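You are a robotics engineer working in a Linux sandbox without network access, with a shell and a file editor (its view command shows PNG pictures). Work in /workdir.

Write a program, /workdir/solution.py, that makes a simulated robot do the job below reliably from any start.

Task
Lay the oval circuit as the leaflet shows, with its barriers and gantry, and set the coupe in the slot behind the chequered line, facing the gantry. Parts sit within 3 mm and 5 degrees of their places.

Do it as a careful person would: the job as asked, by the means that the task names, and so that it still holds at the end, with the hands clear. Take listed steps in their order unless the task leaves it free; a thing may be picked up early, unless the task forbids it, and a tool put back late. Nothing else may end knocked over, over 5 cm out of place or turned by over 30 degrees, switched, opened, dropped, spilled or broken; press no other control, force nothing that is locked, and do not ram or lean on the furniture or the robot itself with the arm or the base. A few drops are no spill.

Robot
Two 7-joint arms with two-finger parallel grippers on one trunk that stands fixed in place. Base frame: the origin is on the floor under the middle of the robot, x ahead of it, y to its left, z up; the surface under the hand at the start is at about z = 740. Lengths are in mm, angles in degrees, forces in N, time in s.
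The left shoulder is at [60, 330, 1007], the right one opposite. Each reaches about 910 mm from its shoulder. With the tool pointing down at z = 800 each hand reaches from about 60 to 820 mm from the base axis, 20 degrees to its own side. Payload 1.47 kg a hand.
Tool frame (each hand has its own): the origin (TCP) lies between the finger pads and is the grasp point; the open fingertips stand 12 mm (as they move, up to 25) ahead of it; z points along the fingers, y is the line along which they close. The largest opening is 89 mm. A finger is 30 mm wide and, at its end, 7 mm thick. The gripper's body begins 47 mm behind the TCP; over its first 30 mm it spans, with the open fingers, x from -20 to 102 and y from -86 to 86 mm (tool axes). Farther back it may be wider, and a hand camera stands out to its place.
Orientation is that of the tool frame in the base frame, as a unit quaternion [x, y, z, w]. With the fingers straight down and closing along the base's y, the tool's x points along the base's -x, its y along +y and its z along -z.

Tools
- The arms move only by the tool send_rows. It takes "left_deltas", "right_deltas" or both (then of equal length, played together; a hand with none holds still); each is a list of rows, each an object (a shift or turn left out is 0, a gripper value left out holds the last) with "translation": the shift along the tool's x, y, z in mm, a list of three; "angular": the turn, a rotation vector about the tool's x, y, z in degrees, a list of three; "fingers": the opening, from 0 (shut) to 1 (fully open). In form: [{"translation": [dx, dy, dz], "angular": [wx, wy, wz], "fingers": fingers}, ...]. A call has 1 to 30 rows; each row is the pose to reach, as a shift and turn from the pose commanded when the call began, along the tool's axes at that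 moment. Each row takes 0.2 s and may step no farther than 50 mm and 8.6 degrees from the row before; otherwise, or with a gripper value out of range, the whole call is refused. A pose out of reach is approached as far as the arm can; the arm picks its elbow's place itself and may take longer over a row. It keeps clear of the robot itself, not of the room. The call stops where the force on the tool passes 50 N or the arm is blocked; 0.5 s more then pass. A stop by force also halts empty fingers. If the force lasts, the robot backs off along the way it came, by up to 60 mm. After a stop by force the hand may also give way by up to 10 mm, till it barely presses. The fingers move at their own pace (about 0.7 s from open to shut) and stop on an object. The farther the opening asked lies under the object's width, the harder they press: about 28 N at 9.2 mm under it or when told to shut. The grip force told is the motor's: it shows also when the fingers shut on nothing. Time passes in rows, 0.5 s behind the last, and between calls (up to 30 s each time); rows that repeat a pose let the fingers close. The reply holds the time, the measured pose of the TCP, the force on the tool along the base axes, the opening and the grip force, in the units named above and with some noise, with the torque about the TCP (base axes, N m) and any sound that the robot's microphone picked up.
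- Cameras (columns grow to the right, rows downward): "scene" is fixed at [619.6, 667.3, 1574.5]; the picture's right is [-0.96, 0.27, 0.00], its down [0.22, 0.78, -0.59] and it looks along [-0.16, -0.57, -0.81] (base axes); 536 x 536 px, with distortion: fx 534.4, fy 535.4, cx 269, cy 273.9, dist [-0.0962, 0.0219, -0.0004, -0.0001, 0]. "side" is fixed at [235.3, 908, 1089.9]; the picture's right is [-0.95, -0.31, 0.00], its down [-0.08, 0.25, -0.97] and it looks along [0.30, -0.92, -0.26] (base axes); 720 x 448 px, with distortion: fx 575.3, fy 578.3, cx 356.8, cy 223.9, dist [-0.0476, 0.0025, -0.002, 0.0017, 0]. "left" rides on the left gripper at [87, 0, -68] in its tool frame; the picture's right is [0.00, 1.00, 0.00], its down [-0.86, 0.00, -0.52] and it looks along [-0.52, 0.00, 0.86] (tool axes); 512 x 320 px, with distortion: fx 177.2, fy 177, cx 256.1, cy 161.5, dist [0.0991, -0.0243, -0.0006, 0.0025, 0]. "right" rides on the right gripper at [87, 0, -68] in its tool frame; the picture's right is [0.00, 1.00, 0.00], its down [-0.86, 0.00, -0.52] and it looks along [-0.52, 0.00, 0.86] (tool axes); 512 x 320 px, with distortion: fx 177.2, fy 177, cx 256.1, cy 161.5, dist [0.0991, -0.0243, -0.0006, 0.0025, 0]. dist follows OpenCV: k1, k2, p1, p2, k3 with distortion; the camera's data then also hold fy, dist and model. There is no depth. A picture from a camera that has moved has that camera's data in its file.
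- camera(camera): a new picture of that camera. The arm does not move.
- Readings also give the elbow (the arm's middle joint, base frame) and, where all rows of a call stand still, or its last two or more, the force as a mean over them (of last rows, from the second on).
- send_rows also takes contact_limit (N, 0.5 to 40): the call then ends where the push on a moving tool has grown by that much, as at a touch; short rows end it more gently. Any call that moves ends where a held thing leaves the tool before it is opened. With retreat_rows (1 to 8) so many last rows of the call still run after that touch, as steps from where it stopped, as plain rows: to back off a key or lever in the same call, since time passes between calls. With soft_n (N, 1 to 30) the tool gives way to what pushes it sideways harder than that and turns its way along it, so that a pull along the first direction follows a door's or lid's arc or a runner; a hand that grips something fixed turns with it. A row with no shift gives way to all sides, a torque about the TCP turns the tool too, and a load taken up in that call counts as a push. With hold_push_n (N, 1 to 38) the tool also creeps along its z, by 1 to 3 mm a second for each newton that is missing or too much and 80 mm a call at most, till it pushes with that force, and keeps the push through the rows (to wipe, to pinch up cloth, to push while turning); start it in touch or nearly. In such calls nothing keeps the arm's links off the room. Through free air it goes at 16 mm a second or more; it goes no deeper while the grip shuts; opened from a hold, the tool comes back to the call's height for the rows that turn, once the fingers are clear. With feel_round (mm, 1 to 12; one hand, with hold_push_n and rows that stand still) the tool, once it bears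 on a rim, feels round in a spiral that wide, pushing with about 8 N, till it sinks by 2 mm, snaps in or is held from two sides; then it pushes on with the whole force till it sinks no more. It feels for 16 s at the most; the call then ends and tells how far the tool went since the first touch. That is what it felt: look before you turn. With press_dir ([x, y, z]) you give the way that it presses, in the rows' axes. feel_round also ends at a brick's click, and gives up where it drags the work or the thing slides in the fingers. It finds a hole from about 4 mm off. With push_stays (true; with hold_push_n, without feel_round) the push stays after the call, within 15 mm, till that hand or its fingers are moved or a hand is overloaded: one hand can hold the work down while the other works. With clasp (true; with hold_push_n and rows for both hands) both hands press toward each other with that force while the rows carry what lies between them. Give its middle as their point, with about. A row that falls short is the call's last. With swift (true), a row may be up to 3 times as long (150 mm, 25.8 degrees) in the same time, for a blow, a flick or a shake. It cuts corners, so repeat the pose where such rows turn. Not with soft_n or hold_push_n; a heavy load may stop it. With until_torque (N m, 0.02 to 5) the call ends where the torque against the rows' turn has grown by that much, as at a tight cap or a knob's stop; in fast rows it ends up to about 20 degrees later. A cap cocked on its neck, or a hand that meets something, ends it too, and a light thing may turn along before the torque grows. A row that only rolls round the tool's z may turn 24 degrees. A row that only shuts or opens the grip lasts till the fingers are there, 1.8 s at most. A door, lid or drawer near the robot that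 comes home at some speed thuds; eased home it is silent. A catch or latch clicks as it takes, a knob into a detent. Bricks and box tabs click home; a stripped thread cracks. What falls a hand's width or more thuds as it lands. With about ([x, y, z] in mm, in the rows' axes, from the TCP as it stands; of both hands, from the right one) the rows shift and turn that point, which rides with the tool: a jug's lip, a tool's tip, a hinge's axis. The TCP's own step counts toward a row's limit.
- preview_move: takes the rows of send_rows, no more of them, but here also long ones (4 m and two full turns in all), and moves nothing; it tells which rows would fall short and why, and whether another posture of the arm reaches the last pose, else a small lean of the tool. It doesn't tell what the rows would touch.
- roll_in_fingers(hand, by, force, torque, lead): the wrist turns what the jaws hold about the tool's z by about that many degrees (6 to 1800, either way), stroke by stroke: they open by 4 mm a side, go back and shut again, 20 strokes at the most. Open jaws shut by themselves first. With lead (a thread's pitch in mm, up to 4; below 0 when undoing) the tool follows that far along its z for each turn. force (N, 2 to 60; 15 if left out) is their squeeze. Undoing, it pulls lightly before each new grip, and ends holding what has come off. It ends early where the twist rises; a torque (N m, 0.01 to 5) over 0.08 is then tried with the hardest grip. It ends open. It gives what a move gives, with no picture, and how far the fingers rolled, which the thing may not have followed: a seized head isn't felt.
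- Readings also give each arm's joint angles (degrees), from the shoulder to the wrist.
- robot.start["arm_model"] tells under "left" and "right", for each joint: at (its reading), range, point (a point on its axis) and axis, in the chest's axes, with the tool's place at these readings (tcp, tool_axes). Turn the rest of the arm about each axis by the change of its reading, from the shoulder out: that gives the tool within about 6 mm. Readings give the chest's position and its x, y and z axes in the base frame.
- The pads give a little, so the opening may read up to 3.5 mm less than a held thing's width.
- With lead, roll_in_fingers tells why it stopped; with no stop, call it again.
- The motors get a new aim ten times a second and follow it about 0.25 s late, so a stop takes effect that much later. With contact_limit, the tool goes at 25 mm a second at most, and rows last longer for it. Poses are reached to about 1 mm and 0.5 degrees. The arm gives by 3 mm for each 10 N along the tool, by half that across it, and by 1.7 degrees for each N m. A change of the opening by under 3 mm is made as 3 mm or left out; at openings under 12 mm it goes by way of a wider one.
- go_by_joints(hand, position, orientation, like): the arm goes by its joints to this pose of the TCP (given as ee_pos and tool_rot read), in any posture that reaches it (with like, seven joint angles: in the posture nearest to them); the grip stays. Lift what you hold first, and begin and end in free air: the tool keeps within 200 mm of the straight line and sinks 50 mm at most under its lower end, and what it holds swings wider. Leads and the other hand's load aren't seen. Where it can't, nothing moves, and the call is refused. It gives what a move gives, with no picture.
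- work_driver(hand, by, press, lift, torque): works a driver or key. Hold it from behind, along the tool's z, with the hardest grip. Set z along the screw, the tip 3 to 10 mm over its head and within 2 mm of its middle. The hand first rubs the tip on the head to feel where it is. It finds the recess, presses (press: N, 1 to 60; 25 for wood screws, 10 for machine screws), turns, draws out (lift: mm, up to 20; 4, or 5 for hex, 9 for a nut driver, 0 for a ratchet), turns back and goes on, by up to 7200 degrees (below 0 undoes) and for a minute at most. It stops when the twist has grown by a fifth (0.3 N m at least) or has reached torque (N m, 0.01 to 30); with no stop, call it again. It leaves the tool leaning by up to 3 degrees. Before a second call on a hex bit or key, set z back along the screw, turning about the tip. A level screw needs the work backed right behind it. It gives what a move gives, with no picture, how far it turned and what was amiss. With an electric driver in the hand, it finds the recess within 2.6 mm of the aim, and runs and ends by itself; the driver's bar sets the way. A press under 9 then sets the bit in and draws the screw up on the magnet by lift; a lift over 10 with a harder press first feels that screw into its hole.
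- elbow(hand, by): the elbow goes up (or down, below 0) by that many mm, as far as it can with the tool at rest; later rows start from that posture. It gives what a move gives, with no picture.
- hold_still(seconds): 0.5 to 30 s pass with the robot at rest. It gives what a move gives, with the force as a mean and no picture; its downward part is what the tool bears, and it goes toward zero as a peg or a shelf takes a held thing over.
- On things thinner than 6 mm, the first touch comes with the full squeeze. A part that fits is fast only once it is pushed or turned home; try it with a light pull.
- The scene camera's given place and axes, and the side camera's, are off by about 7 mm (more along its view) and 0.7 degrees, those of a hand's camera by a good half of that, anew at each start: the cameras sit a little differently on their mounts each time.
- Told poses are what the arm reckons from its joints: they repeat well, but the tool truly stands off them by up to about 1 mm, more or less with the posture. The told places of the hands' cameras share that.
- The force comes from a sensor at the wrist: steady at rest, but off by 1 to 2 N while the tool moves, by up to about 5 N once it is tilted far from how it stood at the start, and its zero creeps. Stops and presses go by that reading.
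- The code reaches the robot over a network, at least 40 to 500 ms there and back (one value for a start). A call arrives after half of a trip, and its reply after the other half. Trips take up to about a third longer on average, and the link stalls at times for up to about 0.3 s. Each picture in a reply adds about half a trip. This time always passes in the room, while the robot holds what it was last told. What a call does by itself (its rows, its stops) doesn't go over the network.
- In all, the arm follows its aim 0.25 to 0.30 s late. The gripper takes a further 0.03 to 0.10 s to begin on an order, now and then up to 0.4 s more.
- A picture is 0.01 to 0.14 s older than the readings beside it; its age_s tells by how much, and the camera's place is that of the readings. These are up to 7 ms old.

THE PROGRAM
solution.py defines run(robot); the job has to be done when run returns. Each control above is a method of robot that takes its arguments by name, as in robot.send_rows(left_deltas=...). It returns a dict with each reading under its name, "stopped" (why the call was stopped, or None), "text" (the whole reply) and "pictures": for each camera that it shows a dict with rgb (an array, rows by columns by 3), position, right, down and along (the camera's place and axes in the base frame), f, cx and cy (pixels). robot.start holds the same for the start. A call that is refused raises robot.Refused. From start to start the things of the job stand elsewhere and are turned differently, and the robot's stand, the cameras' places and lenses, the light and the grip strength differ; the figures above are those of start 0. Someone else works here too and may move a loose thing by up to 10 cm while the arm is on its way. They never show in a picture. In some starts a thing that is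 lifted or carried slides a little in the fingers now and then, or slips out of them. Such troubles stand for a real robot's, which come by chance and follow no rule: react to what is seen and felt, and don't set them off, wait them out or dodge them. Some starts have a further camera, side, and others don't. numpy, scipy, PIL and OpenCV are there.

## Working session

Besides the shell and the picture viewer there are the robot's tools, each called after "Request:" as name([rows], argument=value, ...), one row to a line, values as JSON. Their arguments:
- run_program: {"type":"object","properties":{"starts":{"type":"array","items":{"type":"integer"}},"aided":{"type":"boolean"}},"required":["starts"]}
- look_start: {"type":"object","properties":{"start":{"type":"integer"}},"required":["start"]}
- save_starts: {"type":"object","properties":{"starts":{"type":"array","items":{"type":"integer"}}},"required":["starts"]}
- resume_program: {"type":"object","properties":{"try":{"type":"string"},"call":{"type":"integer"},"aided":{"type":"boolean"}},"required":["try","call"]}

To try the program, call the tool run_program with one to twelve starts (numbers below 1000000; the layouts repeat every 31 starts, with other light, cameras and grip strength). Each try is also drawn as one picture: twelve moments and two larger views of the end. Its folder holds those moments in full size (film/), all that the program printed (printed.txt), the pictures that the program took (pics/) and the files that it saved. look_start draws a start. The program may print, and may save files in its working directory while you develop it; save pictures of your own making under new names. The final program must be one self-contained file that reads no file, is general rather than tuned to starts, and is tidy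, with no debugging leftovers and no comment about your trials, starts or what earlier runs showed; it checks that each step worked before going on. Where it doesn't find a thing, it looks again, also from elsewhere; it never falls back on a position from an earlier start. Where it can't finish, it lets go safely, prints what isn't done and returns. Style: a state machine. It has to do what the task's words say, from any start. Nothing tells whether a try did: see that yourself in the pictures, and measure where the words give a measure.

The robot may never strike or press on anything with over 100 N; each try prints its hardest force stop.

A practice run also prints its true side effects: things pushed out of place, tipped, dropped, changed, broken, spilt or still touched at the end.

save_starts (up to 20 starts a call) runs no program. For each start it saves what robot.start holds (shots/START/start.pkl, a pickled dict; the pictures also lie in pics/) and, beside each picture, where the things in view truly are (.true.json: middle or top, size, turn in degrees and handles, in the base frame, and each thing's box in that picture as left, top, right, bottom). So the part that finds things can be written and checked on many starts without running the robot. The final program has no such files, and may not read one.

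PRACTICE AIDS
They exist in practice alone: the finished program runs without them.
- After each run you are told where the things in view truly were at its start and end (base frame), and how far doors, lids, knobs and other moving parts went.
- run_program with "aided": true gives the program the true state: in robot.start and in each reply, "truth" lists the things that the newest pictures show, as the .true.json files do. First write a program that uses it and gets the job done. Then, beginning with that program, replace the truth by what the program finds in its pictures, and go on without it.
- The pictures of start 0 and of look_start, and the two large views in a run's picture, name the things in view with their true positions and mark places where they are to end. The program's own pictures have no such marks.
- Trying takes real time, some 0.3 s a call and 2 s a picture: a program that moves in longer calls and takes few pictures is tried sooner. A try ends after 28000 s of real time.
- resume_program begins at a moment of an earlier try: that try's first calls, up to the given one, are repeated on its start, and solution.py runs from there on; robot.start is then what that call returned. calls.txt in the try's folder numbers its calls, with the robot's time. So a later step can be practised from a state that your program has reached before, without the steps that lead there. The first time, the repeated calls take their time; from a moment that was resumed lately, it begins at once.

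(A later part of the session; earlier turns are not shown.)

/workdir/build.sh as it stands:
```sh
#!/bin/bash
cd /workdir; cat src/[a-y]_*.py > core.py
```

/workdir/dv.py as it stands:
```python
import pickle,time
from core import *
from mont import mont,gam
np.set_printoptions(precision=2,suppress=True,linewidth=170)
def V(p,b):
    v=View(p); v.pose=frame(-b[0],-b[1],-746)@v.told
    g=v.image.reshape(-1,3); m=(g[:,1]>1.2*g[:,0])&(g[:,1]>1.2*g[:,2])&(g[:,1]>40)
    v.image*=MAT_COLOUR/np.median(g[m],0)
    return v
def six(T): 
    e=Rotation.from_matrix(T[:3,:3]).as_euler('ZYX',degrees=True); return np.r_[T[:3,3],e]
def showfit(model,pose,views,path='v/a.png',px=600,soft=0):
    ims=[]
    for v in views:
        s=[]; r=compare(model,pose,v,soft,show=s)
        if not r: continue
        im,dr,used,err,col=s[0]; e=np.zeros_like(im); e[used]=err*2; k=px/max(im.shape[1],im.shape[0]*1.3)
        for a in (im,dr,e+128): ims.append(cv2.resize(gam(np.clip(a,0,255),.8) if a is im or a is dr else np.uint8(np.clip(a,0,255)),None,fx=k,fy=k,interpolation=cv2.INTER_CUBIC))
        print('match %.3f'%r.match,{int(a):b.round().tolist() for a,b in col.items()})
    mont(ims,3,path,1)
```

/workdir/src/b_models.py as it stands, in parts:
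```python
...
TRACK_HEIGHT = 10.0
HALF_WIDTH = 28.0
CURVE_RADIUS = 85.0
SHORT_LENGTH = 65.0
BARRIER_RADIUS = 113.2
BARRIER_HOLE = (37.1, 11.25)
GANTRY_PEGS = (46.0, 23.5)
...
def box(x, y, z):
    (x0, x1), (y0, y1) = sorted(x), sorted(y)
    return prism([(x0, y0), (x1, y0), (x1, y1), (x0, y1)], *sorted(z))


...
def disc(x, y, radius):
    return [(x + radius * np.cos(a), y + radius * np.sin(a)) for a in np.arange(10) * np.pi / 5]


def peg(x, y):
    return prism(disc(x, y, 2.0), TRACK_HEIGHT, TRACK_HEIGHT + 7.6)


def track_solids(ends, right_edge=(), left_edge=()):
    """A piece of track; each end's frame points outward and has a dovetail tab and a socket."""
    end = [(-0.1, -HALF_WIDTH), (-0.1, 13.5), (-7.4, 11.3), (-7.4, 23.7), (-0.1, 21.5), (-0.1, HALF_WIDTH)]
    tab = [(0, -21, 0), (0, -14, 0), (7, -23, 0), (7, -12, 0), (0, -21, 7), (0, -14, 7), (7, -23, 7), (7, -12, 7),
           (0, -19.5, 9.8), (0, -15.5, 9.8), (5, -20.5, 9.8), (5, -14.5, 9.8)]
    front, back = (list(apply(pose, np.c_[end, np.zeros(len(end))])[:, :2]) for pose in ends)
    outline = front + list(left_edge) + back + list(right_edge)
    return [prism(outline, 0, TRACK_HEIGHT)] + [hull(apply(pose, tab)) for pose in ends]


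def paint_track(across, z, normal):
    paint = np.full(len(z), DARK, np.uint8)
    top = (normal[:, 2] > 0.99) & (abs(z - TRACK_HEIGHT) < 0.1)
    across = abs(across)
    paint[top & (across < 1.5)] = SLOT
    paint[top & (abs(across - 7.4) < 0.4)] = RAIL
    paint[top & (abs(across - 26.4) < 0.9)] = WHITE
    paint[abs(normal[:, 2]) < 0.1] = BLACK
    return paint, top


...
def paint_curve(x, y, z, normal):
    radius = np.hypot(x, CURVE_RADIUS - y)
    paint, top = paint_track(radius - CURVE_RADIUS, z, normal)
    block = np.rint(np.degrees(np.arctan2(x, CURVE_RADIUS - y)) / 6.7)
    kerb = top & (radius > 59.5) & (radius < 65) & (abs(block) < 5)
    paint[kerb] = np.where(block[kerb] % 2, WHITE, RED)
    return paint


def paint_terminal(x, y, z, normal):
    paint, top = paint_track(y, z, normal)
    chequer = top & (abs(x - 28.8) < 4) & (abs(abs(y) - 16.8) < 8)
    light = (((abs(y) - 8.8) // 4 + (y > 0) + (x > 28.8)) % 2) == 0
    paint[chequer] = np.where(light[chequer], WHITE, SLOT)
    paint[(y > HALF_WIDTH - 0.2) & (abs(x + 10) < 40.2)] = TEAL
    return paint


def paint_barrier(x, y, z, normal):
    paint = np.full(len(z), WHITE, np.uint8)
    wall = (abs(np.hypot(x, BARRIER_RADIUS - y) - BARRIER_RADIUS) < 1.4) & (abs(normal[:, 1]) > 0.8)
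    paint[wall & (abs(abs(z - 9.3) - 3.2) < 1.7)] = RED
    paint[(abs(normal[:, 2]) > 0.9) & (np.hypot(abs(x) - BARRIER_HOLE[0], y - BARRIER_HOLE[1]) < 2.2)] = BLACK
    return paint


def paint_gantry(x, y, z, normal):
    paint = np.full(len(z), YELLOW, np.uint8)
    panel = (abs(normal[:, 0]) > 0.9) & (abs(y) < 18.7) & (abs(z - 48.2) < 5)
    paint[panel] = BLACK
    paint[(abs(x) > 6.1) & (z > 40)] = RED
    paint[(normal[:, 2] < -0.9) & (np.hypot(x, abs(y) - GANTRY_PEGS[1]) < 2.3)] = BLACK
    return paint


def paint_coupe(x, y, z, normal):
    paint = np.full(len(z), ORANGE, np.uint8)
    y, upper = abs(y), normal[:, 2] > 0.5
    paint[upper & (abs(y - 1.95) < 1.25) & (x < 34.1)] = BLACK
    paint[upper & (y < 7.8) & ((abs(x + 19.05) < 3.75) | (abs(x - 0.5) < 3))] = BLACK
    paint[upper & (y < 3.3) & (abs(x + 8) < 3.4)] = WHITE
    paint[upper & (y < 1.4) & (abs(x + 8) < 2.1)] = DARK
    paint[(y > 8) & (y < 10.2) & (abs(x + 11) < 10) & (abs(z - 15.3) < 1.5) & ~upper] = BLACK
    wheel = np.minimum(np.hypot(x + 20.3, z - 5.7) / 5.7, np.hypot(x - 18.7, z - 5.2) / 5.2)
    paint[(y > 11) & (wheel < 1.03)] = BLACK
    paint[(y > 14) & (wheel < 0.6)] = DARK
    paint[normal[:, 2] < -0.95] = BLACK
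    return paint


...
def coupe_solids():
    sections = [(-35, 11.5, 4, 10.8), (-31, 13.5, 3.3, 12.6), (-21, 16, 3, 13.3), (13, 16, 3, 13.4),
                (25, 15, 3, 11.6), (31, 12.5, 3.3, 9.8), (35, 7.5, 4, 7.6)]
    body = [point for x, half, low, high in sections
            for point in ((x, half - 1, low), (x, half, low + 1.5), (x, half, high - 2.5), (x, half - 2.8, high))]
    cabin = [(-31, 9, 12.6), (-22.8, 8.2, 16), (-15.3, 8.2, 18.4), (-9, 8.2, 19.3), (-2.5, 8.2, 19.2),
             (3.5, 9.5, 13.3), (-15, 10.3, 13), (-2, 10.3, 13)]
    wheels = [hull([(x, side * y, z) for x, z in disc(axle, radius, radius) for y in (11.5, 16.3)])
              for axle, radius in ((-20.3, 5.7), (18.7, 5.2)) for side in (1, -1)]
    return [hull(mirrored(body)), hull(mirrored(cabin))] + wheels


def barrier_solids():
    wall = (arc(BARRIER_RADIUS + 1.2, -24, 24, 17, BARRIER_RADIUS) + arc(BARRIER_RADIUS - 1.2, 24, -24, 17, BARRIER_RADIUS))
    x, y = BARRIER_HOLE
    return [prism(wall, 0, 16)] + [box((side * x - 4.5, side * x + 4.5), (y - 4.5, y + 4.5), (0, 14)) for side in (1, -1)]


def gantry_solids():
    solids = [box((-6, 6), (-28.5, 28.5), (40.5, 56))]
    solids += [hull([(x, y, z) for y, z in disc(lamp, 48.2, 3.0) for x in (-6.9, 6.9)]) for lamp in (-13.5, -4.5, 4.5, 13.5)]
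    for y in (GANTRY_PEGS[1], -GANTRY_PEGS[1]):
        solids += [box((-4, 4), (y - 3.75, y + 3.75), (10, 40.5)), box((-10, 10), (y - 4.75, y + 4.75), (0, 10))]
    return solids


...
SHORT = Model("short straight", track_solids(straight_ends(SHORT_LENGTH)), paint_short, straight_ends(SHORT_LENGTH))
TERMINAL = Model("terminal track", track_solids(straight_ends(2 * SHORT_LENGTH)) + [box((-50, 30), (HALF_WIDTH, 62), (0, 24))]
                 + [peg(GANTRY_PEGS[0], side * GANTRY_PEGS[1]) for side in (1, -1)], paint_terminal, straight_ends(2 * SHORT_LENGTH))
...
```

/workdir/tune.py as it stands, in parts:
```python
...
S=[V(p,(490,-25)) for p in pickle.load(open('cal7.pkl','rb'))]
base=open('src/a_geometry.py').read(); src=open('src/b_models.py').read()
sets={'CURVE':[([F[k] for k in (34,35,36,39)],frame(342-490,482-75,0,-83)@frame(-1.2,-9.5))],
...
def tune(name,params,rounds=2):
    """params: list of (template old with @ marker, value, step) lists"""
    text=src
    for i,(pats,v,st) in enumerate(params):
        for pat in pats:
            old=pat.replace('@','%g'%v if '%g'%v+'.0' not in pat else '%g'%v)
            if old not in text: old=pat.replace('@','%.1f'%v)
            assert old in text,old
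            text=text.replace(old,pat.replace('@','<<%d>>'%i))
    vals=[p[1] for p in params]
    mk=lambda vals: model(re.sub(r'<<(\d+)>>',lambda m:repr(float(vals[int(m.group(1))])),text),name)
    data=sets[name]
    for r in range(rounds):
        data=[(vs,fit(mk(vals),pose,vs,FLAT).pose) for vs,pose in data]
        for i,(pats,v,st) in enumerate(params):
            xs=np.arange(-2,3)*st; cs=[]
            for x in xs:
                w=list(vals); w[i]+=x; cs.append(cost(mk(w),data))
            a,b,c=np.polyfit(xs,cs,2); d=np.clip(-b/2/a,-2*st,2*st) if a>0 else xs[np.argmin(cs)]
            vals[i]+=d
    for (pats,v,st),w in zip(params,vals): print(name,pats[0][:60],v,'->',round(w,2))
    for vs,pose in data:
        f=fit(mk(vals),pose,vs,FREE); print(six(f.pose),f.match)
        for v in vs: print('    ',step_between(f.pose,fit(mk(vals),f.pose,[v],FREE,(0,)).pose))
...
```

```bash
cd /workdir; python - <<'E'
s=open('tune.py').read()
s=s.replace("""            old=pat.replace('@','%g'%v if '%g'%v+'.0' not in pat else '%g'%v)
            if old not in text: old=pat.replace('@','%.1f'%v)
""","""            old=pat.replace('@',repr(v))
""")
open('tune.py','w').write(s)
E
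export OMP_NUM_THREADS=1; (for n in SHORT BARRIER GANTRY COUPE; do python tune.py $n; done > /tmp/a.txt 2>&1 &  for n in CURVE TERMINAL; do python tune.py $n; done > /tmp/b.txt 2>&1; wait); cat /tmp/a.txt /tmp/b.txt
```

```text
SHORT (across < @) 1.5 -> 1.59
SHORT abs(across - @) < 0.4 7.4 -> 7.4
SHORT abs(across - @) < 0.9 26.4 -> 26.26
SHORT >>) < @)] = RAIL 0.4 -> 0.45
SHORT >>) < @)] = WHITE 0.9 -> 0.83
SHORT HALF_WIDTH = @ 28.0 -> 27.72
SHORT TRACK_HEIGHT = @ 10.0 -> 10.07
SHORT (-@, -HALF_WIDTH), (-@, 13.5) 0.1 -> 0.33
SHORT (-@, 11.3), (-@, 23.7) 7.4 -> 7.6
[  28.23  138.34    0.07 -159.16   -0.      0.05] 0.9112564563893796
     [ 0.    0.04 -0.03  0.16  0.1  -0.03]
     [ 0.24 -0.01  0.11 -0.27  0.1  -0.03]
     [ 0.05 -0.22  0.28 -0.4  -0.06 -0.01]
     [ 0.05  0.07  0.11  0.09 -0.08 -0.04]
     [ 0.13  0.27  0.43  0.43 -0.07  0.06]
BARRIER BARRIER_RADIUS + @, -24 1.2 -> 1.2
BARRIER >>, -@, @, 17 24 -> 24.04
BARRIER BARRIER_RADIUS = @ 113.2 -> 113.42
BARRIER prism(wall, 0, @) 16 -> 15.9
BARRIER 4.5), (0, @)) 14 -> 14.09
BARRIER side * x - @, side * x + @ 4.5 -> 4.53
BARRIER (y - @, y + @), (0, << 4.5 -> 4.67
BARRIER BARRIER_HOLE = (@, 37.1 -> 37.12
BARRIER >>, @)
GANTRY 11.25 -> 11.5
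BARRIER abs(z - @) - 3.2 9.3 -> 9.18
BARRIER >>) - @) < 1.7 3.2 -> 2.98
BARRIER >>) < @)] = RED 1.7 -> 1.49
BARRIER HOLE[1]) < @) 2.2 -> 2.29
[133.15 190.36  -0.09 -89.99   0.03  -0.33] 0.9539085231334413
     [ 0.07 -0.15  0.29  0.17 -0.05 -0.05]
     [-0.06 -0.33  0.5  -1.43  0.48  0.07]
     [ 0.   -0.23  0.43  0.07  0.02 -0.  ]
     [ 0.03 -0.14  0.19 -0.44 -0.05 -0.02]
     [ 0.28  0.38  0.18  1.38 -0.45  0.01]
[ 133.37 -189.83    0.04  -90.      0.      0.39] 0.9123015026328748
     [-0.3   1.63 -1.14 -0.43  0.79  1.43]
     [ 0.4  -0.1  -0.75 -0.22 -0.35 -0.14]
GANTRY box((-@, @), (-28.5 6 -> 5.8
GANTRY (-@, @), (40.5 28.5 -> 28.23
GANTRY (@, 56))] 40.5 -> 40.79
GANTRY >>, @))]
    solids += 56 -> 55.9
GANTRY box((-@, @), (y - 3.75 4 -> 3.79
GANTRY y - @, y + @), (10 3.75 -> 3.34
GANTRY box((-@, @), (y - 4.75 10 -> 9.63
GANTRY y - @, y + @), (0, 10) 4.75 -> 4.4
GANTRY >>), (0, @))]
    return solids 10 -> 9.82
GANTRY 46.0, @)
COUPE_P 23.5 -> 23.51
GANTRY (abs(y) < @) & (abs(z - 48.2 18.7 -> 19.01
GANTRY abs(z - @) < 5) 48.2 -> 47.84
GANTRY >>) < @)
    paint[panel 5 -> 4.84
GANTRY >>, @) for x in (-6.9 3.0 -> 2.52
GANTRY for x in (-@, @)]) for lamp 6.9 -> 6.29
[ 75.33 365.38  -0.03  -0.08  -0.02   0.02] 0.8720809713043036
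     [-0.01 -0.09 -0.03 -0.08  0.14  0.08]
     [ 1.07  0.85  0.28  0.79 -1.08  0.07]
     [-0.31  0.09  0.94 -0.28  0.13  0.07]
     [-0.1  -0.15  0.24 -0.09 -0.03 -0.08]
     [-0.08 -0.17  0.92  0.24 -0.01  0.  ]
     [-0.01  0.04 -0.06  0.19 -0.01  0.26]
[ 75.32 365.42   0.06  -0.07   0.09   0.09] 0.7844980735813605
     [-0.63 -0.34  0.12 -0.1  -0.04 -0.48]
     [-0.21 -0.85  0.54  0.62  0.34  0.23]
     [ 0.26 -0.23  0.33  0.01  0.2   0.22]
     [-0.05  0.05  0.53  0.11  0.45 -0.08]
     [ 0.12  0.14  0.48 -0.04  0.19 -0.16]
COUPE abs(y - @) < 1.25 1.95 -> 2.05
COUPE >>) < @) & (x < 34.1 1.25 -> 1.29
COUPE (x < @)] = BLACK 34.1 -> 34.31
COUPE (y < @) & ((abs 7.8 -> 7.67
COUPE abs(x + @) < 3.75 19.05 -> 19.15
COUPE abs(x - @) < 3)) 0.5 -> 0.37
COUPE (abs(x + @) < 3.4) 8 -> 8.12
COUPE (-21, @, 3, 13.3), (13, @, 16 -> 16.41
COUPE >>, 3, @), (13, 13.3 -> 14.27
COUPE >>, 3, @),
 13.4 -> 13.06
COUPE (25, 15, 3, @) 11.6 -> 12.24
COUPE (31, 12.5, 3.3, @) 9.8 -> 10.29
COUPE (35, 7.5, 4, @) 7.6 -> 7.77
COUPE (-35, 11.5, 4, @) 10.8 -> 10.56
COUPE (-22.8, 8.2, @) 16 -> 15.21
COUPE (-15.3, 8.2, @) 18.4 -> 18.36
COUPE (-9, 8.2, @) 19.3 -> 20.17
COUPE (-2.5, 8.2, @) 19.2 -> 18.75
[  75.3  -366.06    5.03  -90.08    0.08    0.07] 0.6650241796044289
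     [ 0.02  0.25  0.36  0.28 -0.29  0.1 ]
     [ 0.17  0.37 -0.17  0.91 -0.5  -0.37]
     [-0.18  0.11  0.26  1.06  0.32  0.07]
     [-1.09  0.09  1.39 -0.27  0.74  0.02]
     [-0.03  0.13  0.29  0.29  0.26  0.12]
     [ 0.06 -0.22 -0.08 -0.73 -0.05  0.23]
     [ 0.07 -0.28  0.17 -1.05  0.09  0.2 ]
     [ 0.04 -0.04  0.03  0.32 -0.24 -0.  ]
     [ 0.21  0.25 -0.25  0.12  0.22  0.45]
     [-3.31 -0.1   1.23  0.01  1.29 -0.27]
CURVE (across < @) 1.5 -> 1.49
CURVE abs(across - @) < 0.4 7.4 -> 7.42
CURVE abs(across - @) < 0.9 26.4 -> 26.35
CURVE >>) < @)] = RAIL 0.4 -> 0.47
CURVE >>) < @)] = WHITE 0.9 -> 0.82
CURVE HALF_WIDTH = @ 28.0 -> 28.05
CURVE TRACK_HEIGHT = @ 10.0 -> 9.92
CURVE (-@, -HALF_WIDTH), (-@, 13.5) 0.1 -> 0.22
CURVE (-@, 11.3), (-@, 23.7) 7.4 -> 7.43
CURVE CURVE_RADIUS - y)) / @) 6.7 -> 6.82
CURVE (radius > @) 59.5 -> 59.49
CURVE (radius < @) 65 -> 65.13
CURVE arc(@, -20 108.5 -> 108.46
CURVE >>, -@, @, 2 20 -> 19.86
CURVE TRACK_HEIGHT + @ 7.6 -> 7.32
CURVE disc(x, y, @) 2.0 -> 1.85
[-157.7   407.46   -0.11  -83.37   -0.08    0.14] 0.8809726078318707
     [ 0.   -0.21  0.25 -0.46  0.03  0.05]
     [-0.    0.06 -0.01  0.29  0.02 -0.01]
     [-0.02 -0.01  0.17 -0.17  0.01 -0.04]
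     [ 0.11 -0.02  0.1  -0.1   0.15  0.1 ]
TERMINAL (across < @) 1.5 -> 1.68
TERMINAL abs(across - @) < 0.4 7.4 -> 7.42
TERMINAL abs(across - @) < 0.9 26.4 -> 26.32
TERMINAL >>) < @)] = RAIL 0.4 -> 0.48
TERMINAL >>) < @)] = WHITE 0.9 -> 0.8
TERMINAL HALF_WIDTH = @ 28.0 -> 27.87
TERMINAL TRACK_HEIGHT = @ 10.0 -> 10.05
TERMINAL (-@, -HALF_WIDTH), (-@, 13.5) 0.1 -> 0.31
TERMINAL (-@, 11.3), (-@, 23.7) 7.4 -> 7.68
TERMINAL abs(x - @) < 4) 28.8 -> 28.95
TERMINAL box((-@, 30) 50 -> 48.8
TERMINAL >>, @), (HALF 30 -> 29.09
TERMINAL ), (HALF_WIDTH, @) 62 -> 61.1
TERMINAL >>), (0, @)) 24 -> 23.62
TERMINAL GANTRY_PEGS = (@, 46.0 -> 45.73
TERMINAL >>, @)
COUPE_P 23.5 -> 23.42
[ 75.23   0.2    0.13 -89.99   0.08  -0.14] 0.6935228383775605
     [-0.05 -0.26  0.33 -0.35 -0.13 -0.04]
     [-0.    0.01 -0.08  0.03 -0.03 -0.  ]
     [-0.07 -0.    0.14 -0.21  0.07 -0.02]
     [-0.09 -0.48  0.81 -1.11  0.05  0.03]
     [-0.06 -0.03  0.33  0.18  0.01 -0.03]
     [-0.04  0.1  -0.03  0.07  0.05 -0.08]
```

```bash
cd /workdir; python - <<'E'
s=open('src/b_models.py').read()
for a,b in [('(across < 1.5)','(across < 1.55)'),('abs(across - 7.4) < 0.4','abs(across - 7.4) < 0.47'),('abs(across - 26.4) < 0.9','abs(across - 26.3) < 0.82'),('HALF_WIDTH = 28.0','HALF_WIDTH = 27.9'),
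('end = [(-0.1, -HALF_WIDTH), (-0.1, 13.5), (-7.4, 11.3), (-7.4, 23.7), (-0.1, 21.5), (-0.1, HALF_WIDTH)]','end = [(-0.3, -HALF_WIDTH), (-0.3, 13.5), (-7.6, 11.3), (-7.6, 23.7), (-0.3, 21.5), (-0.3, HALF_WIDTH)]'),
('BARRIER_RADIUS = 113.2','BARRIER_RADIUS = 113.4'),('(37.1, 11.25)','(37.1, 11.45)'),('(y - 4.5, y + 4.5)','(y - 4.6, y + 4.6)'),('abs(abs(z - 9.3) - 3.2) < 1.7','abs(abs(z - 9.1) - 3) < 1.5'),('HOLE[1]) < 2.2','HOLE[1]) < 2.3'),
('box((-6, 6), (-28.5, 28.5), (40.5, 56))','box((-5.85, 5.85), (-28.25, 28.25), (40.7, 55.9))'),('box((-4, 4), (y - 3.75, y + 3.75), (10, 40.5)), box((-10, 10), (y - 4.75, y + 4.75), (0, 10))','box((-3.8, 3.8), (y - 3.4, y + 3.4), (9.8, 40.7)), box((-9.7, 9.7), (y - 4.4, y + 4.4), (0, 9.8))'),
('(abs(y) < 18.7) & (abs(z - 48.2) < 5)','(abs(y) < 19) & (abs(z - 47.9) < 4.9)'),('disc(lamp, 48.2, 3.0) for x in (-6.9, 6.9)','disc(lamp, 47.9, 2.6) for x in (-6.4, 6.4)'),('(abs(x) > 6.1) & (z > 40)','(abs(x) > 5.95) & (z > 41)'),
('abs(y - 1.95) < 1.25) & (x < 34.1)','abs(y - 2.05) < 1.3) & (x < 34.3)'),('(y < 7.8)','(y < 7.7)'),('(-21, 16, 3, 13.3), (13, 16, 3, 13.4)','(-21, 16.3, 3, 14), (13, 16.3, 3, 13.3)'),('(25, 15, 3, 11.6), (31, 12.5, 3.3, 9.8)','(25, 15, 3, 12.1), (31, 12.5, 3.3, 10.2)'),('(-22.8, 8.2, 16)','(-22.8, 8.2, 15.6)'),('(-9, 8.2, 19.3), (-2.5, 8.2, 19.2)','(-9, 8.2, 19.6), (-2.5, 8.2, 18.9)'),
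('y)) / 6.7)','y)) / 6.8)'),('TRACK_HEIGHT + 7.6','TRACK_HEIGHT + 7.5'),('disc(x, y, 2.0)','disc(x, y, 1.9)'),('abs(x - 28.8) < 4','abs(x - 29) < 4'),('(x > 28.8)','(x > 29)'),('box((-50, 30), (HALF_WIDTH, 62), (0, 24))','box((-49.3, 29.3), (HALF_WIDTH, 61.3), (0, 23.7))')]:
    assert a in s,a
    s=s.replace(a,b)
open('src/b_models.py','w').write(s)
E
./build.sh; python - <<'E'
import pickle,numpy as np
s=pickle.load(open('/workdir/shots/6/start.pkl','rb'))
print(s['arm_model']); print(s['chest position'])
import glob,json
for k in range(31):
    s=pickle.load(open(f'/workdir/shots/{k}/start.pkl','rb'))
    T={}
    for f in glob.glob(f'/workdir/shots/{k}/pics/*.true.json'):
        for t in json.load(open(f))['things']: T[t['name']]=t
    b=T['circuit work board']['centre']; L=[t for n,t in T.items() if 'leaf' in n]
    print(k,b,s['chest position'],s['left_ee_pos'],s['right_ee_pos'],[(np.subtract(t['centre'],b).tolist(),t['size'],t['yaw']) for t in L])
E
head -60 runs/007_start6/printed.txt; head -20 runs/007_start6/calls.txt; grep -h -o '.\{200\}leaflet.\{200\}' shots/5/pics/000_scene.true.json
```

```text
{'left': {'at': [38.59, -15.6, -14.58, 125.8, -3.98, 69.48, -153.52], 'range': [[-175.0, 175.0], [-116.0, 118.0], [-175.0, 175.0], [-3.0, 181.0], [-175.0, 175.0], [-95.0, 178.0], [-175.0, 175.0]], 'point': [[60.0, 330.0, 0.0], [60.0, 330.0, 0.0], [-1.6, 379.2, 282.2], [44.9, 359.0, 295.9], [360.0, 211.6, 247.5], [360.0, 211.6, 247.5], [428.0, 178.2, 150.4]], 'axis': [[0.0, 0.0, -1.0], [0.6237, 0.7816, 0.0], [0.2102, -0.1678, -0.9632], [0.4141, 0.9077, -0.0677], [-0.8413, 0.4101, 0.3523], [0.4372, 0.8994, -0.0027], [0.003, 0.0016, 1.0]], 'slides': [False, False, False, False, False, False, False], 'tcp': [427.6, 178.0, 0.6], 'tool_axes': [[-1.0, -0.0096, 0.003], [-0.0096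, 1.0, -0.0016], [-0.003, -0.0016, -1.0]]}, 'right': {'at': [83.39, -16.57, -51.08, 119.33, -13.43, 71.6, -142.13], 'range': [[-175.0, 175.0], [-116.0, 118.0], [-175.0, 175.0], [-3.0, 181.0], [-175.0, 175.0], [-95.0, 178.0], [-175.0, 175.0]], 'point': [[60.0, -330.0, 0.0], [60.0, -330.0, 0.0], [50.4, -413.0, 280.8], [94.6, -386.3, 290.2], [381.3, -186.7, 254.5], [381.3, -186.7, 254.5], [441.5, -139.9, 157.7]], 'axis': [[0.0, 0.0, 1.0], [-0.9934, 0.1151, 0.0], [-0.0328, -0.2833, 0.9585], [-0.5383, 0.8131, 0.2219], [0.7502, 0.5822, -0.3134], [-0.6127, 0.7903, 0.0013], [0.0012, 0.0025, -1.0]], 'slides': [False, False, False, False, False, False, False], 'tcp': [441.7, -139.5, 7.9], 'tool_axes': [[-1.0, 0.0015, -0.0012], [0.0015, 1.0, 0.0025], [0.0012, 0.0025, -1.0]]}}
[0.1, -0.0, 1007.2]
0 [540.0, 25.0, 745.0] [-0.0, 0.1, 1007.4] [401.8, 230.2, 1044.6] [427.4, -178.3, 1025.4] []
1 [590.0, -25.0, 745.0] [-0.2, -0.0, 1006.9] [408.6, 217.3, 1070.7] [420.4, -193.8, 1046.8] []
2 [540.0, 75.0, 745.0] [-0.1, -0.0, 1007.0] [440.4, 241.7, 1041.9] [377.0, -104.7, 1067.4] []
3 [540.0, -75.0, 745.0] [-0.0, -0.2, 1006.8] [428.2, 175.7, 1002.0] [427.1, -178.0, 1035.6] []
4 [590.0, 25.0, 745.0] [0.1, -0.0, 1007.2] [329.2, 626.5, 1095.0] [450.5, -104.8, 990.1] []
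5 [490.0, 75.0, 745.0] [-0.0, -0.0, 1006.9] [413.9, 206.7, 1068.3] [385.2, -71.1, 1066.9] [([294.0, 50.0, 128.0], [420.0, 193.0, 265.0], -86.0)]
6 [490.0, -25.0, 745.0] [0.1, -0.0, 1007.2] [427.6, 178.3, 1007.7] [441.8, -139.4, 1014.8] [([300.0, -18.0, 128.0], [420.0, 193.0, 265.0], -88.0)]
7 [540.0, 75.0, 745.0] [-0.0, 0.1, 1007.0] [431.5, 167.1, 1055.1] [416.7, -200.8, 1074.2] []
8 [590.0, 75.0, 745.0] [0.1, 0.0, 1007.1] [391.6, 246.3, 1089.4] [451.4, -101.5, 1036.0] []
9 [590.0, 75.0, 745.0] [0.1, -0.0, 1007.1] [452.2, 233.5, 1003.5] [388.4, -53.5, 1068.3] []
10 [640.0, 125.0, 745.0] [0.0, -0.2, 1007.2] [368.5, 280.2, 1095.4] [448.1, -114.7, 1014.9] []
11 [490.0, 25.0, 745.0] [-0.2, -0.1, 1007.0] [394.9, 241.0, 1047.1] [452.7, -97.4, 1017.0] [([302.0, 44.0, 128.0], [420.0, 193.0, 265.0], -85.0)]
12 [590.0, 125.0, 745.0] [0.1, 0.0, 1007.1] [358.9, 292.1, 1095.3] [460.6, -43.9, 1043.4] []
13 [590.0, 75.0, 745.0] [-0.1, -0.0, 1007.2] [437.9, 305.7, 998.7] [388.2, -49.5, 1061.6] []
14 [540.0, 75.0, 745.0] [-0.0, -0.0, 1007.2] [402.8, 308.7, 1078.3] [457.4, -69.8, 1011.2] [([304.0, -20.0, 128.0], [420.0, 193.0, 265.0], -84.0)]
15 [590.0, -75.0, 745.0] [0.0, -0.2, 1007.1] [446.9, 120.6, 1029.2] [414.3, -269.7, 1095.0] []
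16 [540.0, -75.0, 745.0] [0.1, 0.0, 1007.1] [488.4, 119.9, 1006.8] [394.8, -241.1, 1076.7] [([306.0, 74.0, 128.0], [420.0, 193.0, 265.0], -90.0)]
17 [640.0, 125.0, 745.0] [0.0, -0.1, 1006.9] [443.2, 333.5, 1016.8] [385.6, -67.3, 1064.6] []
18 [490.0, -25.0, 745.0] [-0.2, -0.0, 1007.1] [442.1, 137.2, 1022.4] [384.6, -257.6, 1095.4] [([301.0, 34.0, 128.0], [420.0, 193.0, 265.0], -96.0)]
19 [590.0, -25.0, 745.0] [-0.1, -0.1, 1006.9] [451.8, 101.0, 1011.5] [406.8, -219.7, 1087.6] []
20 [490.0, 75.0, 745.0] [-0.1, -0.1, 1007.0] [372.2, 274.7, 1093.5] [443.2, -134.1, 998.1] [([299.0, 9.0, 128.0], [420.0, 193.0, 265.0], -93.0)]
21 [590.0, 75.0, 745.0] [0.1, 0.1, 1007.0] [435.6, 155.8, 1021.9] [439.4, -145.4, 990.4] []
22 [590.0, -75.0, 745.0] [-0.2, -0.0, 1007.0] [499.1, 95.2, 1043.1] [376.6, -269.4, 1092.0] []
23 [640.0, -75.0, 745.0] [0.0, -0.1, 1006.9] [451.7, 99.8, 1008.7] [480.3, -283.2, 1024.1] []
24 [640.0, 75.0, 745.0] [0.1, 0.1, 1007.0] [432.1, 166.1, 1056.9] [587.1, -306.8, 988.4] []
25 [490.0, -25.0, 745.0] [0.0, 0.2, 1007.0] [459.0, 219.4, 1061.8] [474.5, -183.2, 986.4] [([305.0, -5.0, 128.0], [420.0, 193.0, 265.0], -83.0)]
26 [590.0, 125.0, 745.0] [0.1, -0.1, 1006.9] [406.3, 346.9, 1040.0] [532.3, -17.1, 1044.0] [([316.0, -34.0, 128.0], [420.0, 193.0, 265.0], -98.0)]
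27 [590.0, -25.0, 745.0] [-0.0, -0.1, 1007.0] [435.4, 156.5, 1061.5] [445.1, -126.8, 1027.0] []
28 [590.0, 25.0, 745.0] [-0.0, 0.2, 1007.0] [446.6, 122.6, 1025.6] [501.4, -311.0, 986.1] []
29 [540.0, 125.0, 745.0] [-0.1, -0.2, 1007.0] [383.1, 260.6, 1062.9] [459.8, -53.3, 988.3] [([284.0, 19.0, 128.0], [420.0, 193.0, 265.0], -93.0)]
30 [540.0, 75.0, 745.0] [-0.1, -0.0, 1007.0] [471.7, 408.1, 1077.8] [450.6, -102.9, 994.5] [([280.0, -92.0, 128.0], [420.0, 193.0, 265.0], -92.0)]
GJ left [519.5 350.8 899.8] want [  -2.5    2.9    0.   125.2   -0.    51.9 -162.5] got [7.7, 2.7, -10.4, 125.6, 0.7, 51.6, -163.2] t 1.8 None
GJ right [ 519.5 -329.9  900.2] want [  -0.     2.7    0.   125.4    0.    51.9 -160. ] got [0.0, 2.8, 0.1, 125.2, -0.2, 52.1, -160.0] t 4.2 None
GJ right [ 603.8 -397.5  808.4] want [  -7.7   53.9    0.    61.8    1.2   95.5 -177.9] got [-11.1, 53.9, 5.9, 61.9, -2.6, 95.3, -175.6] t 6.2 None
GJ right [ 581.8 -394.4  809.3] want [  -7.    22.8    0.   114.8    0.    42.5 -177. ] got [-13.9, 22.9, 7.2, 114.9, -4.0, 42.5, -174.4] t 8.1 None
GJ right [ 576.5 -403.6  809.8] want [  -8.2   22.1    0.   115.9    0.1   42.1 -138.3] got [-8.9, 22.2, 0.8, 115.7, -0.2, 42.4, -137.7] t 9.7 None
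GJ right [ 565.  -408.5  809.5] want [ -8.9  20.4   0.  118.5   0.2  41.1 -99. ] got [-9.6, 20.4, 0.7, 118.5, -0.3, 41.1, -98.6] t 11.4 None
GJ right [ 565.3 -426.   812.2] want [ -20.    26.8    0.   108.8   29.3   57.6 -128.8] got [-19.1, 26.7, -0.9, 108.9, 29.8, 57.4, -129.0] t 12.8 None
GJ right [ 552.8 -403.4  809.3] want [ -8.5  18.4   0.  121.6   0.1  40.  -53.6] got [-7.8, 18.5, -0.7, 121.5, 0.4, 40.0, -53.7] t 15.2 None
GJ right [ 552.4 -378.2  809.6] want [ -5.7  17.9   0.  122.3  -0.1  39.7  39.4] got [-5.0, 17.9, -0.6, 122.3, 0.3, 39.8, 39.2] t 17.9 None
GJ right [ 565.4 -373.3  809.8] want [ -4.9  19.7   0.  119.5  -0.1  40.7  85.2] got [-5.6, 19.8, 0.7, 119.4, -0.2, 40.7, 85.3] t 19.7 None
right at [ 564.8 -373.8  879.7] err [-0.2 -0.1  0.2] [ 0.2 -0.1  0. ] t 20.9 [-5.4, 12.6, 0.4, 116.3, 0.0, 51.0, 85.0]
GJ right [ 540.3 -381.7  890.1] want [ -11.1   -2.8    0.   145.7  -55.3    6.1 -117.4] got [-13.2, -2.8, 2.3, 145.8, -55.1, 6.0, -117.7] t 25.8 None
right at [ 540.7 -382.4  820.4] err [-0.  -0.2 -0. ] [-0.1  0.   0.1] t 26.9 [-14.0, 10.5, 1.1, 136.8, -103.5, 4.2, -70.9]
right at [ 540.2 -382.3  890.3] err [-0.5 -0.1 -0.1] [-0.2  0.   0.1] t 28.1 [-12.9, -2.9, 1.9, 145.8, -54.7, 6.1, -118.0]
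GJ right [ 564.7 -367.5  891.4] want [  7.5  15.    0.  114.  -35.6  60.9 -62. ] got [6.5, 14.8, 1.2, 114.2, -36.1, 60.8, -61.6] t 30.0 None
right at [ 565.1 -367.4  822.2] err [0.1 0.7 0.5] [-0.1 -0.1  0.1] t 31.0 [6.6, 22.0, 0.2, 116.1, -39.9, 53.2, -55.6]
right at [ 564.7 -368.2  890.7] err [-0.3 -0.1 -1. ] [ 0.1 -0.1  0.3] t 32.1 [6.3, 14.9, 1.3, 114.2, -36.1, 60.7, -61.8]
GJ right [ 618.6 -221.5  883.3] want [ 11.7  11.9   0.  127.5  40.5  14.3 124.6] got [14.0, 12.0, -2.2, 127.3, 41.8, 14.6, 123.5] t 36.5 None
right at [ 618.1 -222.1  813.8] err [-0.7 -0.1 -0.2] [-0.1  0.   0.2] t 37.6 [7.0, 21.8, 7.6, 125.2, 59.4, 6.7, 105.4]
left at [519.4 350.1 970.1] err [-0.6  0.1  0.1] [-0.1 -0.1 -0.1] t 38.7 [7.7, -2.0, -10.1, 118.7, -0.3, 63.2, -162.4]
GJ left [527.1 326.2 906. ] want [ -2.6  -8.    0.  147.2 -73.7  11.2 -92.9] got [2.1, -8.1, -4.6, 147.2, -75.2, 11.9, -91.8] t 40.9 None
left at [527.4 326.3 836.1] err [-0.  -0.  -0.3] [ 0.1 -0.2  0. ] t 42.0 [0.8, 4.5, -3.2, 141.6, -109.0, 11.5, -56.6]
left at [527.5 326.9 906.2] err [ 0.1  0.6 -0.2] [ 0.1 -0.1  0.1] t 43.3 [1.5, -8.1, -4.1, 147.2, -74.6, 11.9, -92.3]
GJ left [564.5 290.6 909.6] want [ 19.7  19.6   0.  105.8 -38.   73.8 -53.1] got [18.8, 19.7, 1.0, 105.7, -38.2, 74.3, -52.8] t 45.3 None
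left at [565.4 290.5 839.9] err [ 0.4 -0.1  0.1] [0.2 0.1 0.3] t 46.3 [18.6, 26.2, 0.5, 108.0, -40.5, 67.1, -47.3]
left at [564.8 290.8 910. ] err [-0.2  0.2  0.2] [0.  0.1 0.1] t 47.5 [18.6, 19.6, 1.3, 105.6, -38.3, 74.3, -52.8]
GJ left [591.8 313.9 917. ] want [  9.4  34.3   0.   77.5 -16.3  92.3 -32.7] got [9.6, 34.3, -0.5, 77.4, -16.0, 92.4, -32.9] t 48.9 None
left at [592.2 312.4 847.5] err [ 0.2 -0.6  0.1] [0.  0.2 0.1] t 49.9 [9.4, 38.3, -0.3, 82.6, -16.4, 83.6, -30.5]
left at [592.1 313.2 917.9] err [0.1 0.2 0.5] [-0.   0.1 -0.1] t 51.1 [9.6, 34.3, -0.3, 77.4, -16.2, 92.4, -33.0]
GJ left [565.2 340.2 927. ] want [ -1.1   9.    0.  112.8   0.   58.2  -1.1] got [3.3, 9.2, -4.6, 112.5, 0.8, 58.5, -1.6] t 52.9 None
left at [565.7 339.6 858.8] err [-0.1 -0.4  1.3] [ 0.1 -0.   0. ] t 53.9 [-1.0, 14.4, 0.0, 117.8, -0.1, 47.7, -1.0]
left at [565.9 339.9 927.4] err [ 0.1 -0.1 -0.1] [ 0.1 -0.1  0. ] t 55.3 [-1.0, 8.9, -0.1, 112.9, -0.1, 58.1, -1.1]
GJ left [580.3 354.1 924.6] want [-5.8 20.8  0.  95.6  8.  75.4 31.3] got [-5.6, 20.8, -0.6, 95.5, 8.5, 75.4, 31.3] t 56.7 None
left at [580.4 352.6 855.4] err [0.5 0.1 0.4] [-0.1  0.   0.1] t 57.7 [-5.3, 25.1, -0.5, 100.9, 8.8, 65.7, 29.9]
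left at [579.7 352.8 924.8] err [-0.2  0.3 -0.2] [ 0.1 -0.1  0. ] t 58.8 [-5.2, 20.5, -0.8, 95.9, 8.2, 75.2, 31.2]
GJ left [449.8 399.4 950.3] want [ -10.1  -12.8    0.   133.5   -0.    59.4 -160.2] got [-10.5, -12.9, 0.3, 133.4, 0.2, 59.5, -160.3] t 63.3 None
right at [ 618.4 -222.2  879.4] err [-0.4 -0.2 -0.6] [-0.1  0.   0.2] t 64.4 [14.7, 12.5, -2.8, 127.2, 43.0, 14.4, 122.4]
GJ right [ 430.8 -196.8  879.8] want [ 19.8  -7.3   0.  140.4   0.   46.9  23.8] got [16.4, -7.1, 3.3, 140.2, 0.6, 47.1, 23.4] t 67.1 None
right at [ 430.2 -196.3  809.6] err [-0.7  0.3  0.4] [-0.1  0.1 -0. ] t 68.7 [16.3, 2.1, 3.6, 144.1, -0.3, 34.0, 24.0]
right at [ 430.6 -197.1  769.5] err [-0.3 -0.5  0.3] [-0.1  0.1 -0. ] t 70.2 [16.2, 8.8, 3.4, 144.8, -1.2, 26.6, 24.6]
right at [ 430.6 -197.   769.6] err [-0.3 -0.4  0.4] [-0.1  0.1 -0. ] t 71.5 [16.2, 8.7, 3.4, 144.8, -1.2, 26.6, 24.6]
grip 57.7 27.6 [-0.6 -0.2 -0.1]
right at [ 430.5 -197.3  880. ] err [-0.4 -0.7  0. ] [-0.1  0.1 -0. ] t 73.3 [15.9, -7.2, 3.8, 140.3, 0.7, 47.1, 23.2]
lift 57.7 28.1 [-0.3 -0.1 -0.9]
GJ right [ 540.5 -150.3  880.4] want [ 20.5  13.7   0.  114.9   0.   51.5 -24.5] got [20.2, 13.8, 0.3, 114.6, 0.0, 51.7, -24.4] t 75.2 None
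right at [ 539.8 -150.5  782.1] err [-0.3 -0.4 -0.1] [ 0.1  0.1 -0.1] t 77.1 [19.9, 23.9, 0.6, 118.6, -0.3, 37.6, -24.2]
[-0.2 -0.3 -0.8]
right at [ 540.8 -150.   769.9] err [0.7 0.1 2.7] [-0.2 -0.1 -0.2] t 79.3 [20.1, 25.6, 0.4, 118.5, -0.7, 35.9, -23.8]
DOWN left 0.705246170202031 [0.3 0.4 1.6] 1.0]]
right at [ 540.5 -150.2  769.9] err [ 0.4 -0.1  2.7] [-0.2 -0.1 -0.1] t 80.8 [20.1, 25.6, 0.5, 118.6, -0.6, 35.9, -23.8]
right at [ 540.3 -150.   809. ] err [ 0.2  0.1 -0.2] [-0.2 -0.2 -0.1] t 82.5 [19.9, 20.7, 0.7, 118.1, -0.6, 41.2, -23.8]
right at [ 539.7 -149.8  880.7] err [-0.4  0.3  0.7] [-0.2 -0.2 -0.1] t 83.8 [19.7, 13.6, 1.0, 114.9, -0.5, 51.4, -23.9]
right at [ 539.7 -150.1  880.2] err [-0.4  0.   0.2] [-0.2 -0.1 -0.2] t 84.5 [19.7, 13.6, 1.0, 114.9, -0.5, 51.5, -23.9]
GJ right [ 623.3 -215.2  879.4] want [ 11.5  24.8   0.   98.7   0.   56.5 -78.5] got [10.3, 24.8, 1.4, 98.8, -0.4, 56.3, -78.4] t 86.4 None
right at [ 623.2 -214.8  814.4] err [-0.2  0.2 -0. ] [0.  0.  0.2] t 88.0 [10.2, 30.3, 1.5, 101.9, -1.0, 47.9, -77.9]
right at [ 623.  -215.   774.1] err [-0.4  0.  -0.3] [0.  0.  0.2] t 89.5 [10.1, 34.4, 1.6, 102.6, -1.3, 43.0, -77.7]
right at [ 623.  -215.   774.2] err [-0.4  0.  -0.2] [0.  0.  0.2] t 90.8 [10.1, 34.4, 1.6, 102.7, -1.3, 43.0, -77.7]
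grip 3.6 25.3 [-0.2 -0.1 -0.1]
right at [ 623.3 -215.1  880.1] err [-0.1 -0.1  0.1] [0.  0.  0.2] t 92.6 [9.5, 24.8, 2.4, 98.6, -1.1, 56.6, -77.8]
lift 3.6 25.2 [-0.1 -0.1 -0.3]
1 1.8 s go_by_joints
2 4.2 s go_by_joints
3 6.2 s go_by_joints
4 6.3 s camera
5 8.1 s go_by_joints
6 8.2 s camera
7 9.7 s go_by_joints
8 9.8 s camera
9 11.4 s go_by_joints
10 11.4 s camera
11 12.8 s go_by_joints
12 12.9 s camera
13 15.2 s go_by_joints
14 15.2 s camera
15 17.9 s go_by_joints
16 17.9 s camera
17 19.7 s go_by_joints
18 19.7 s camera
19 20.9 s send_rows
20 25.8 s go_by_joints
```

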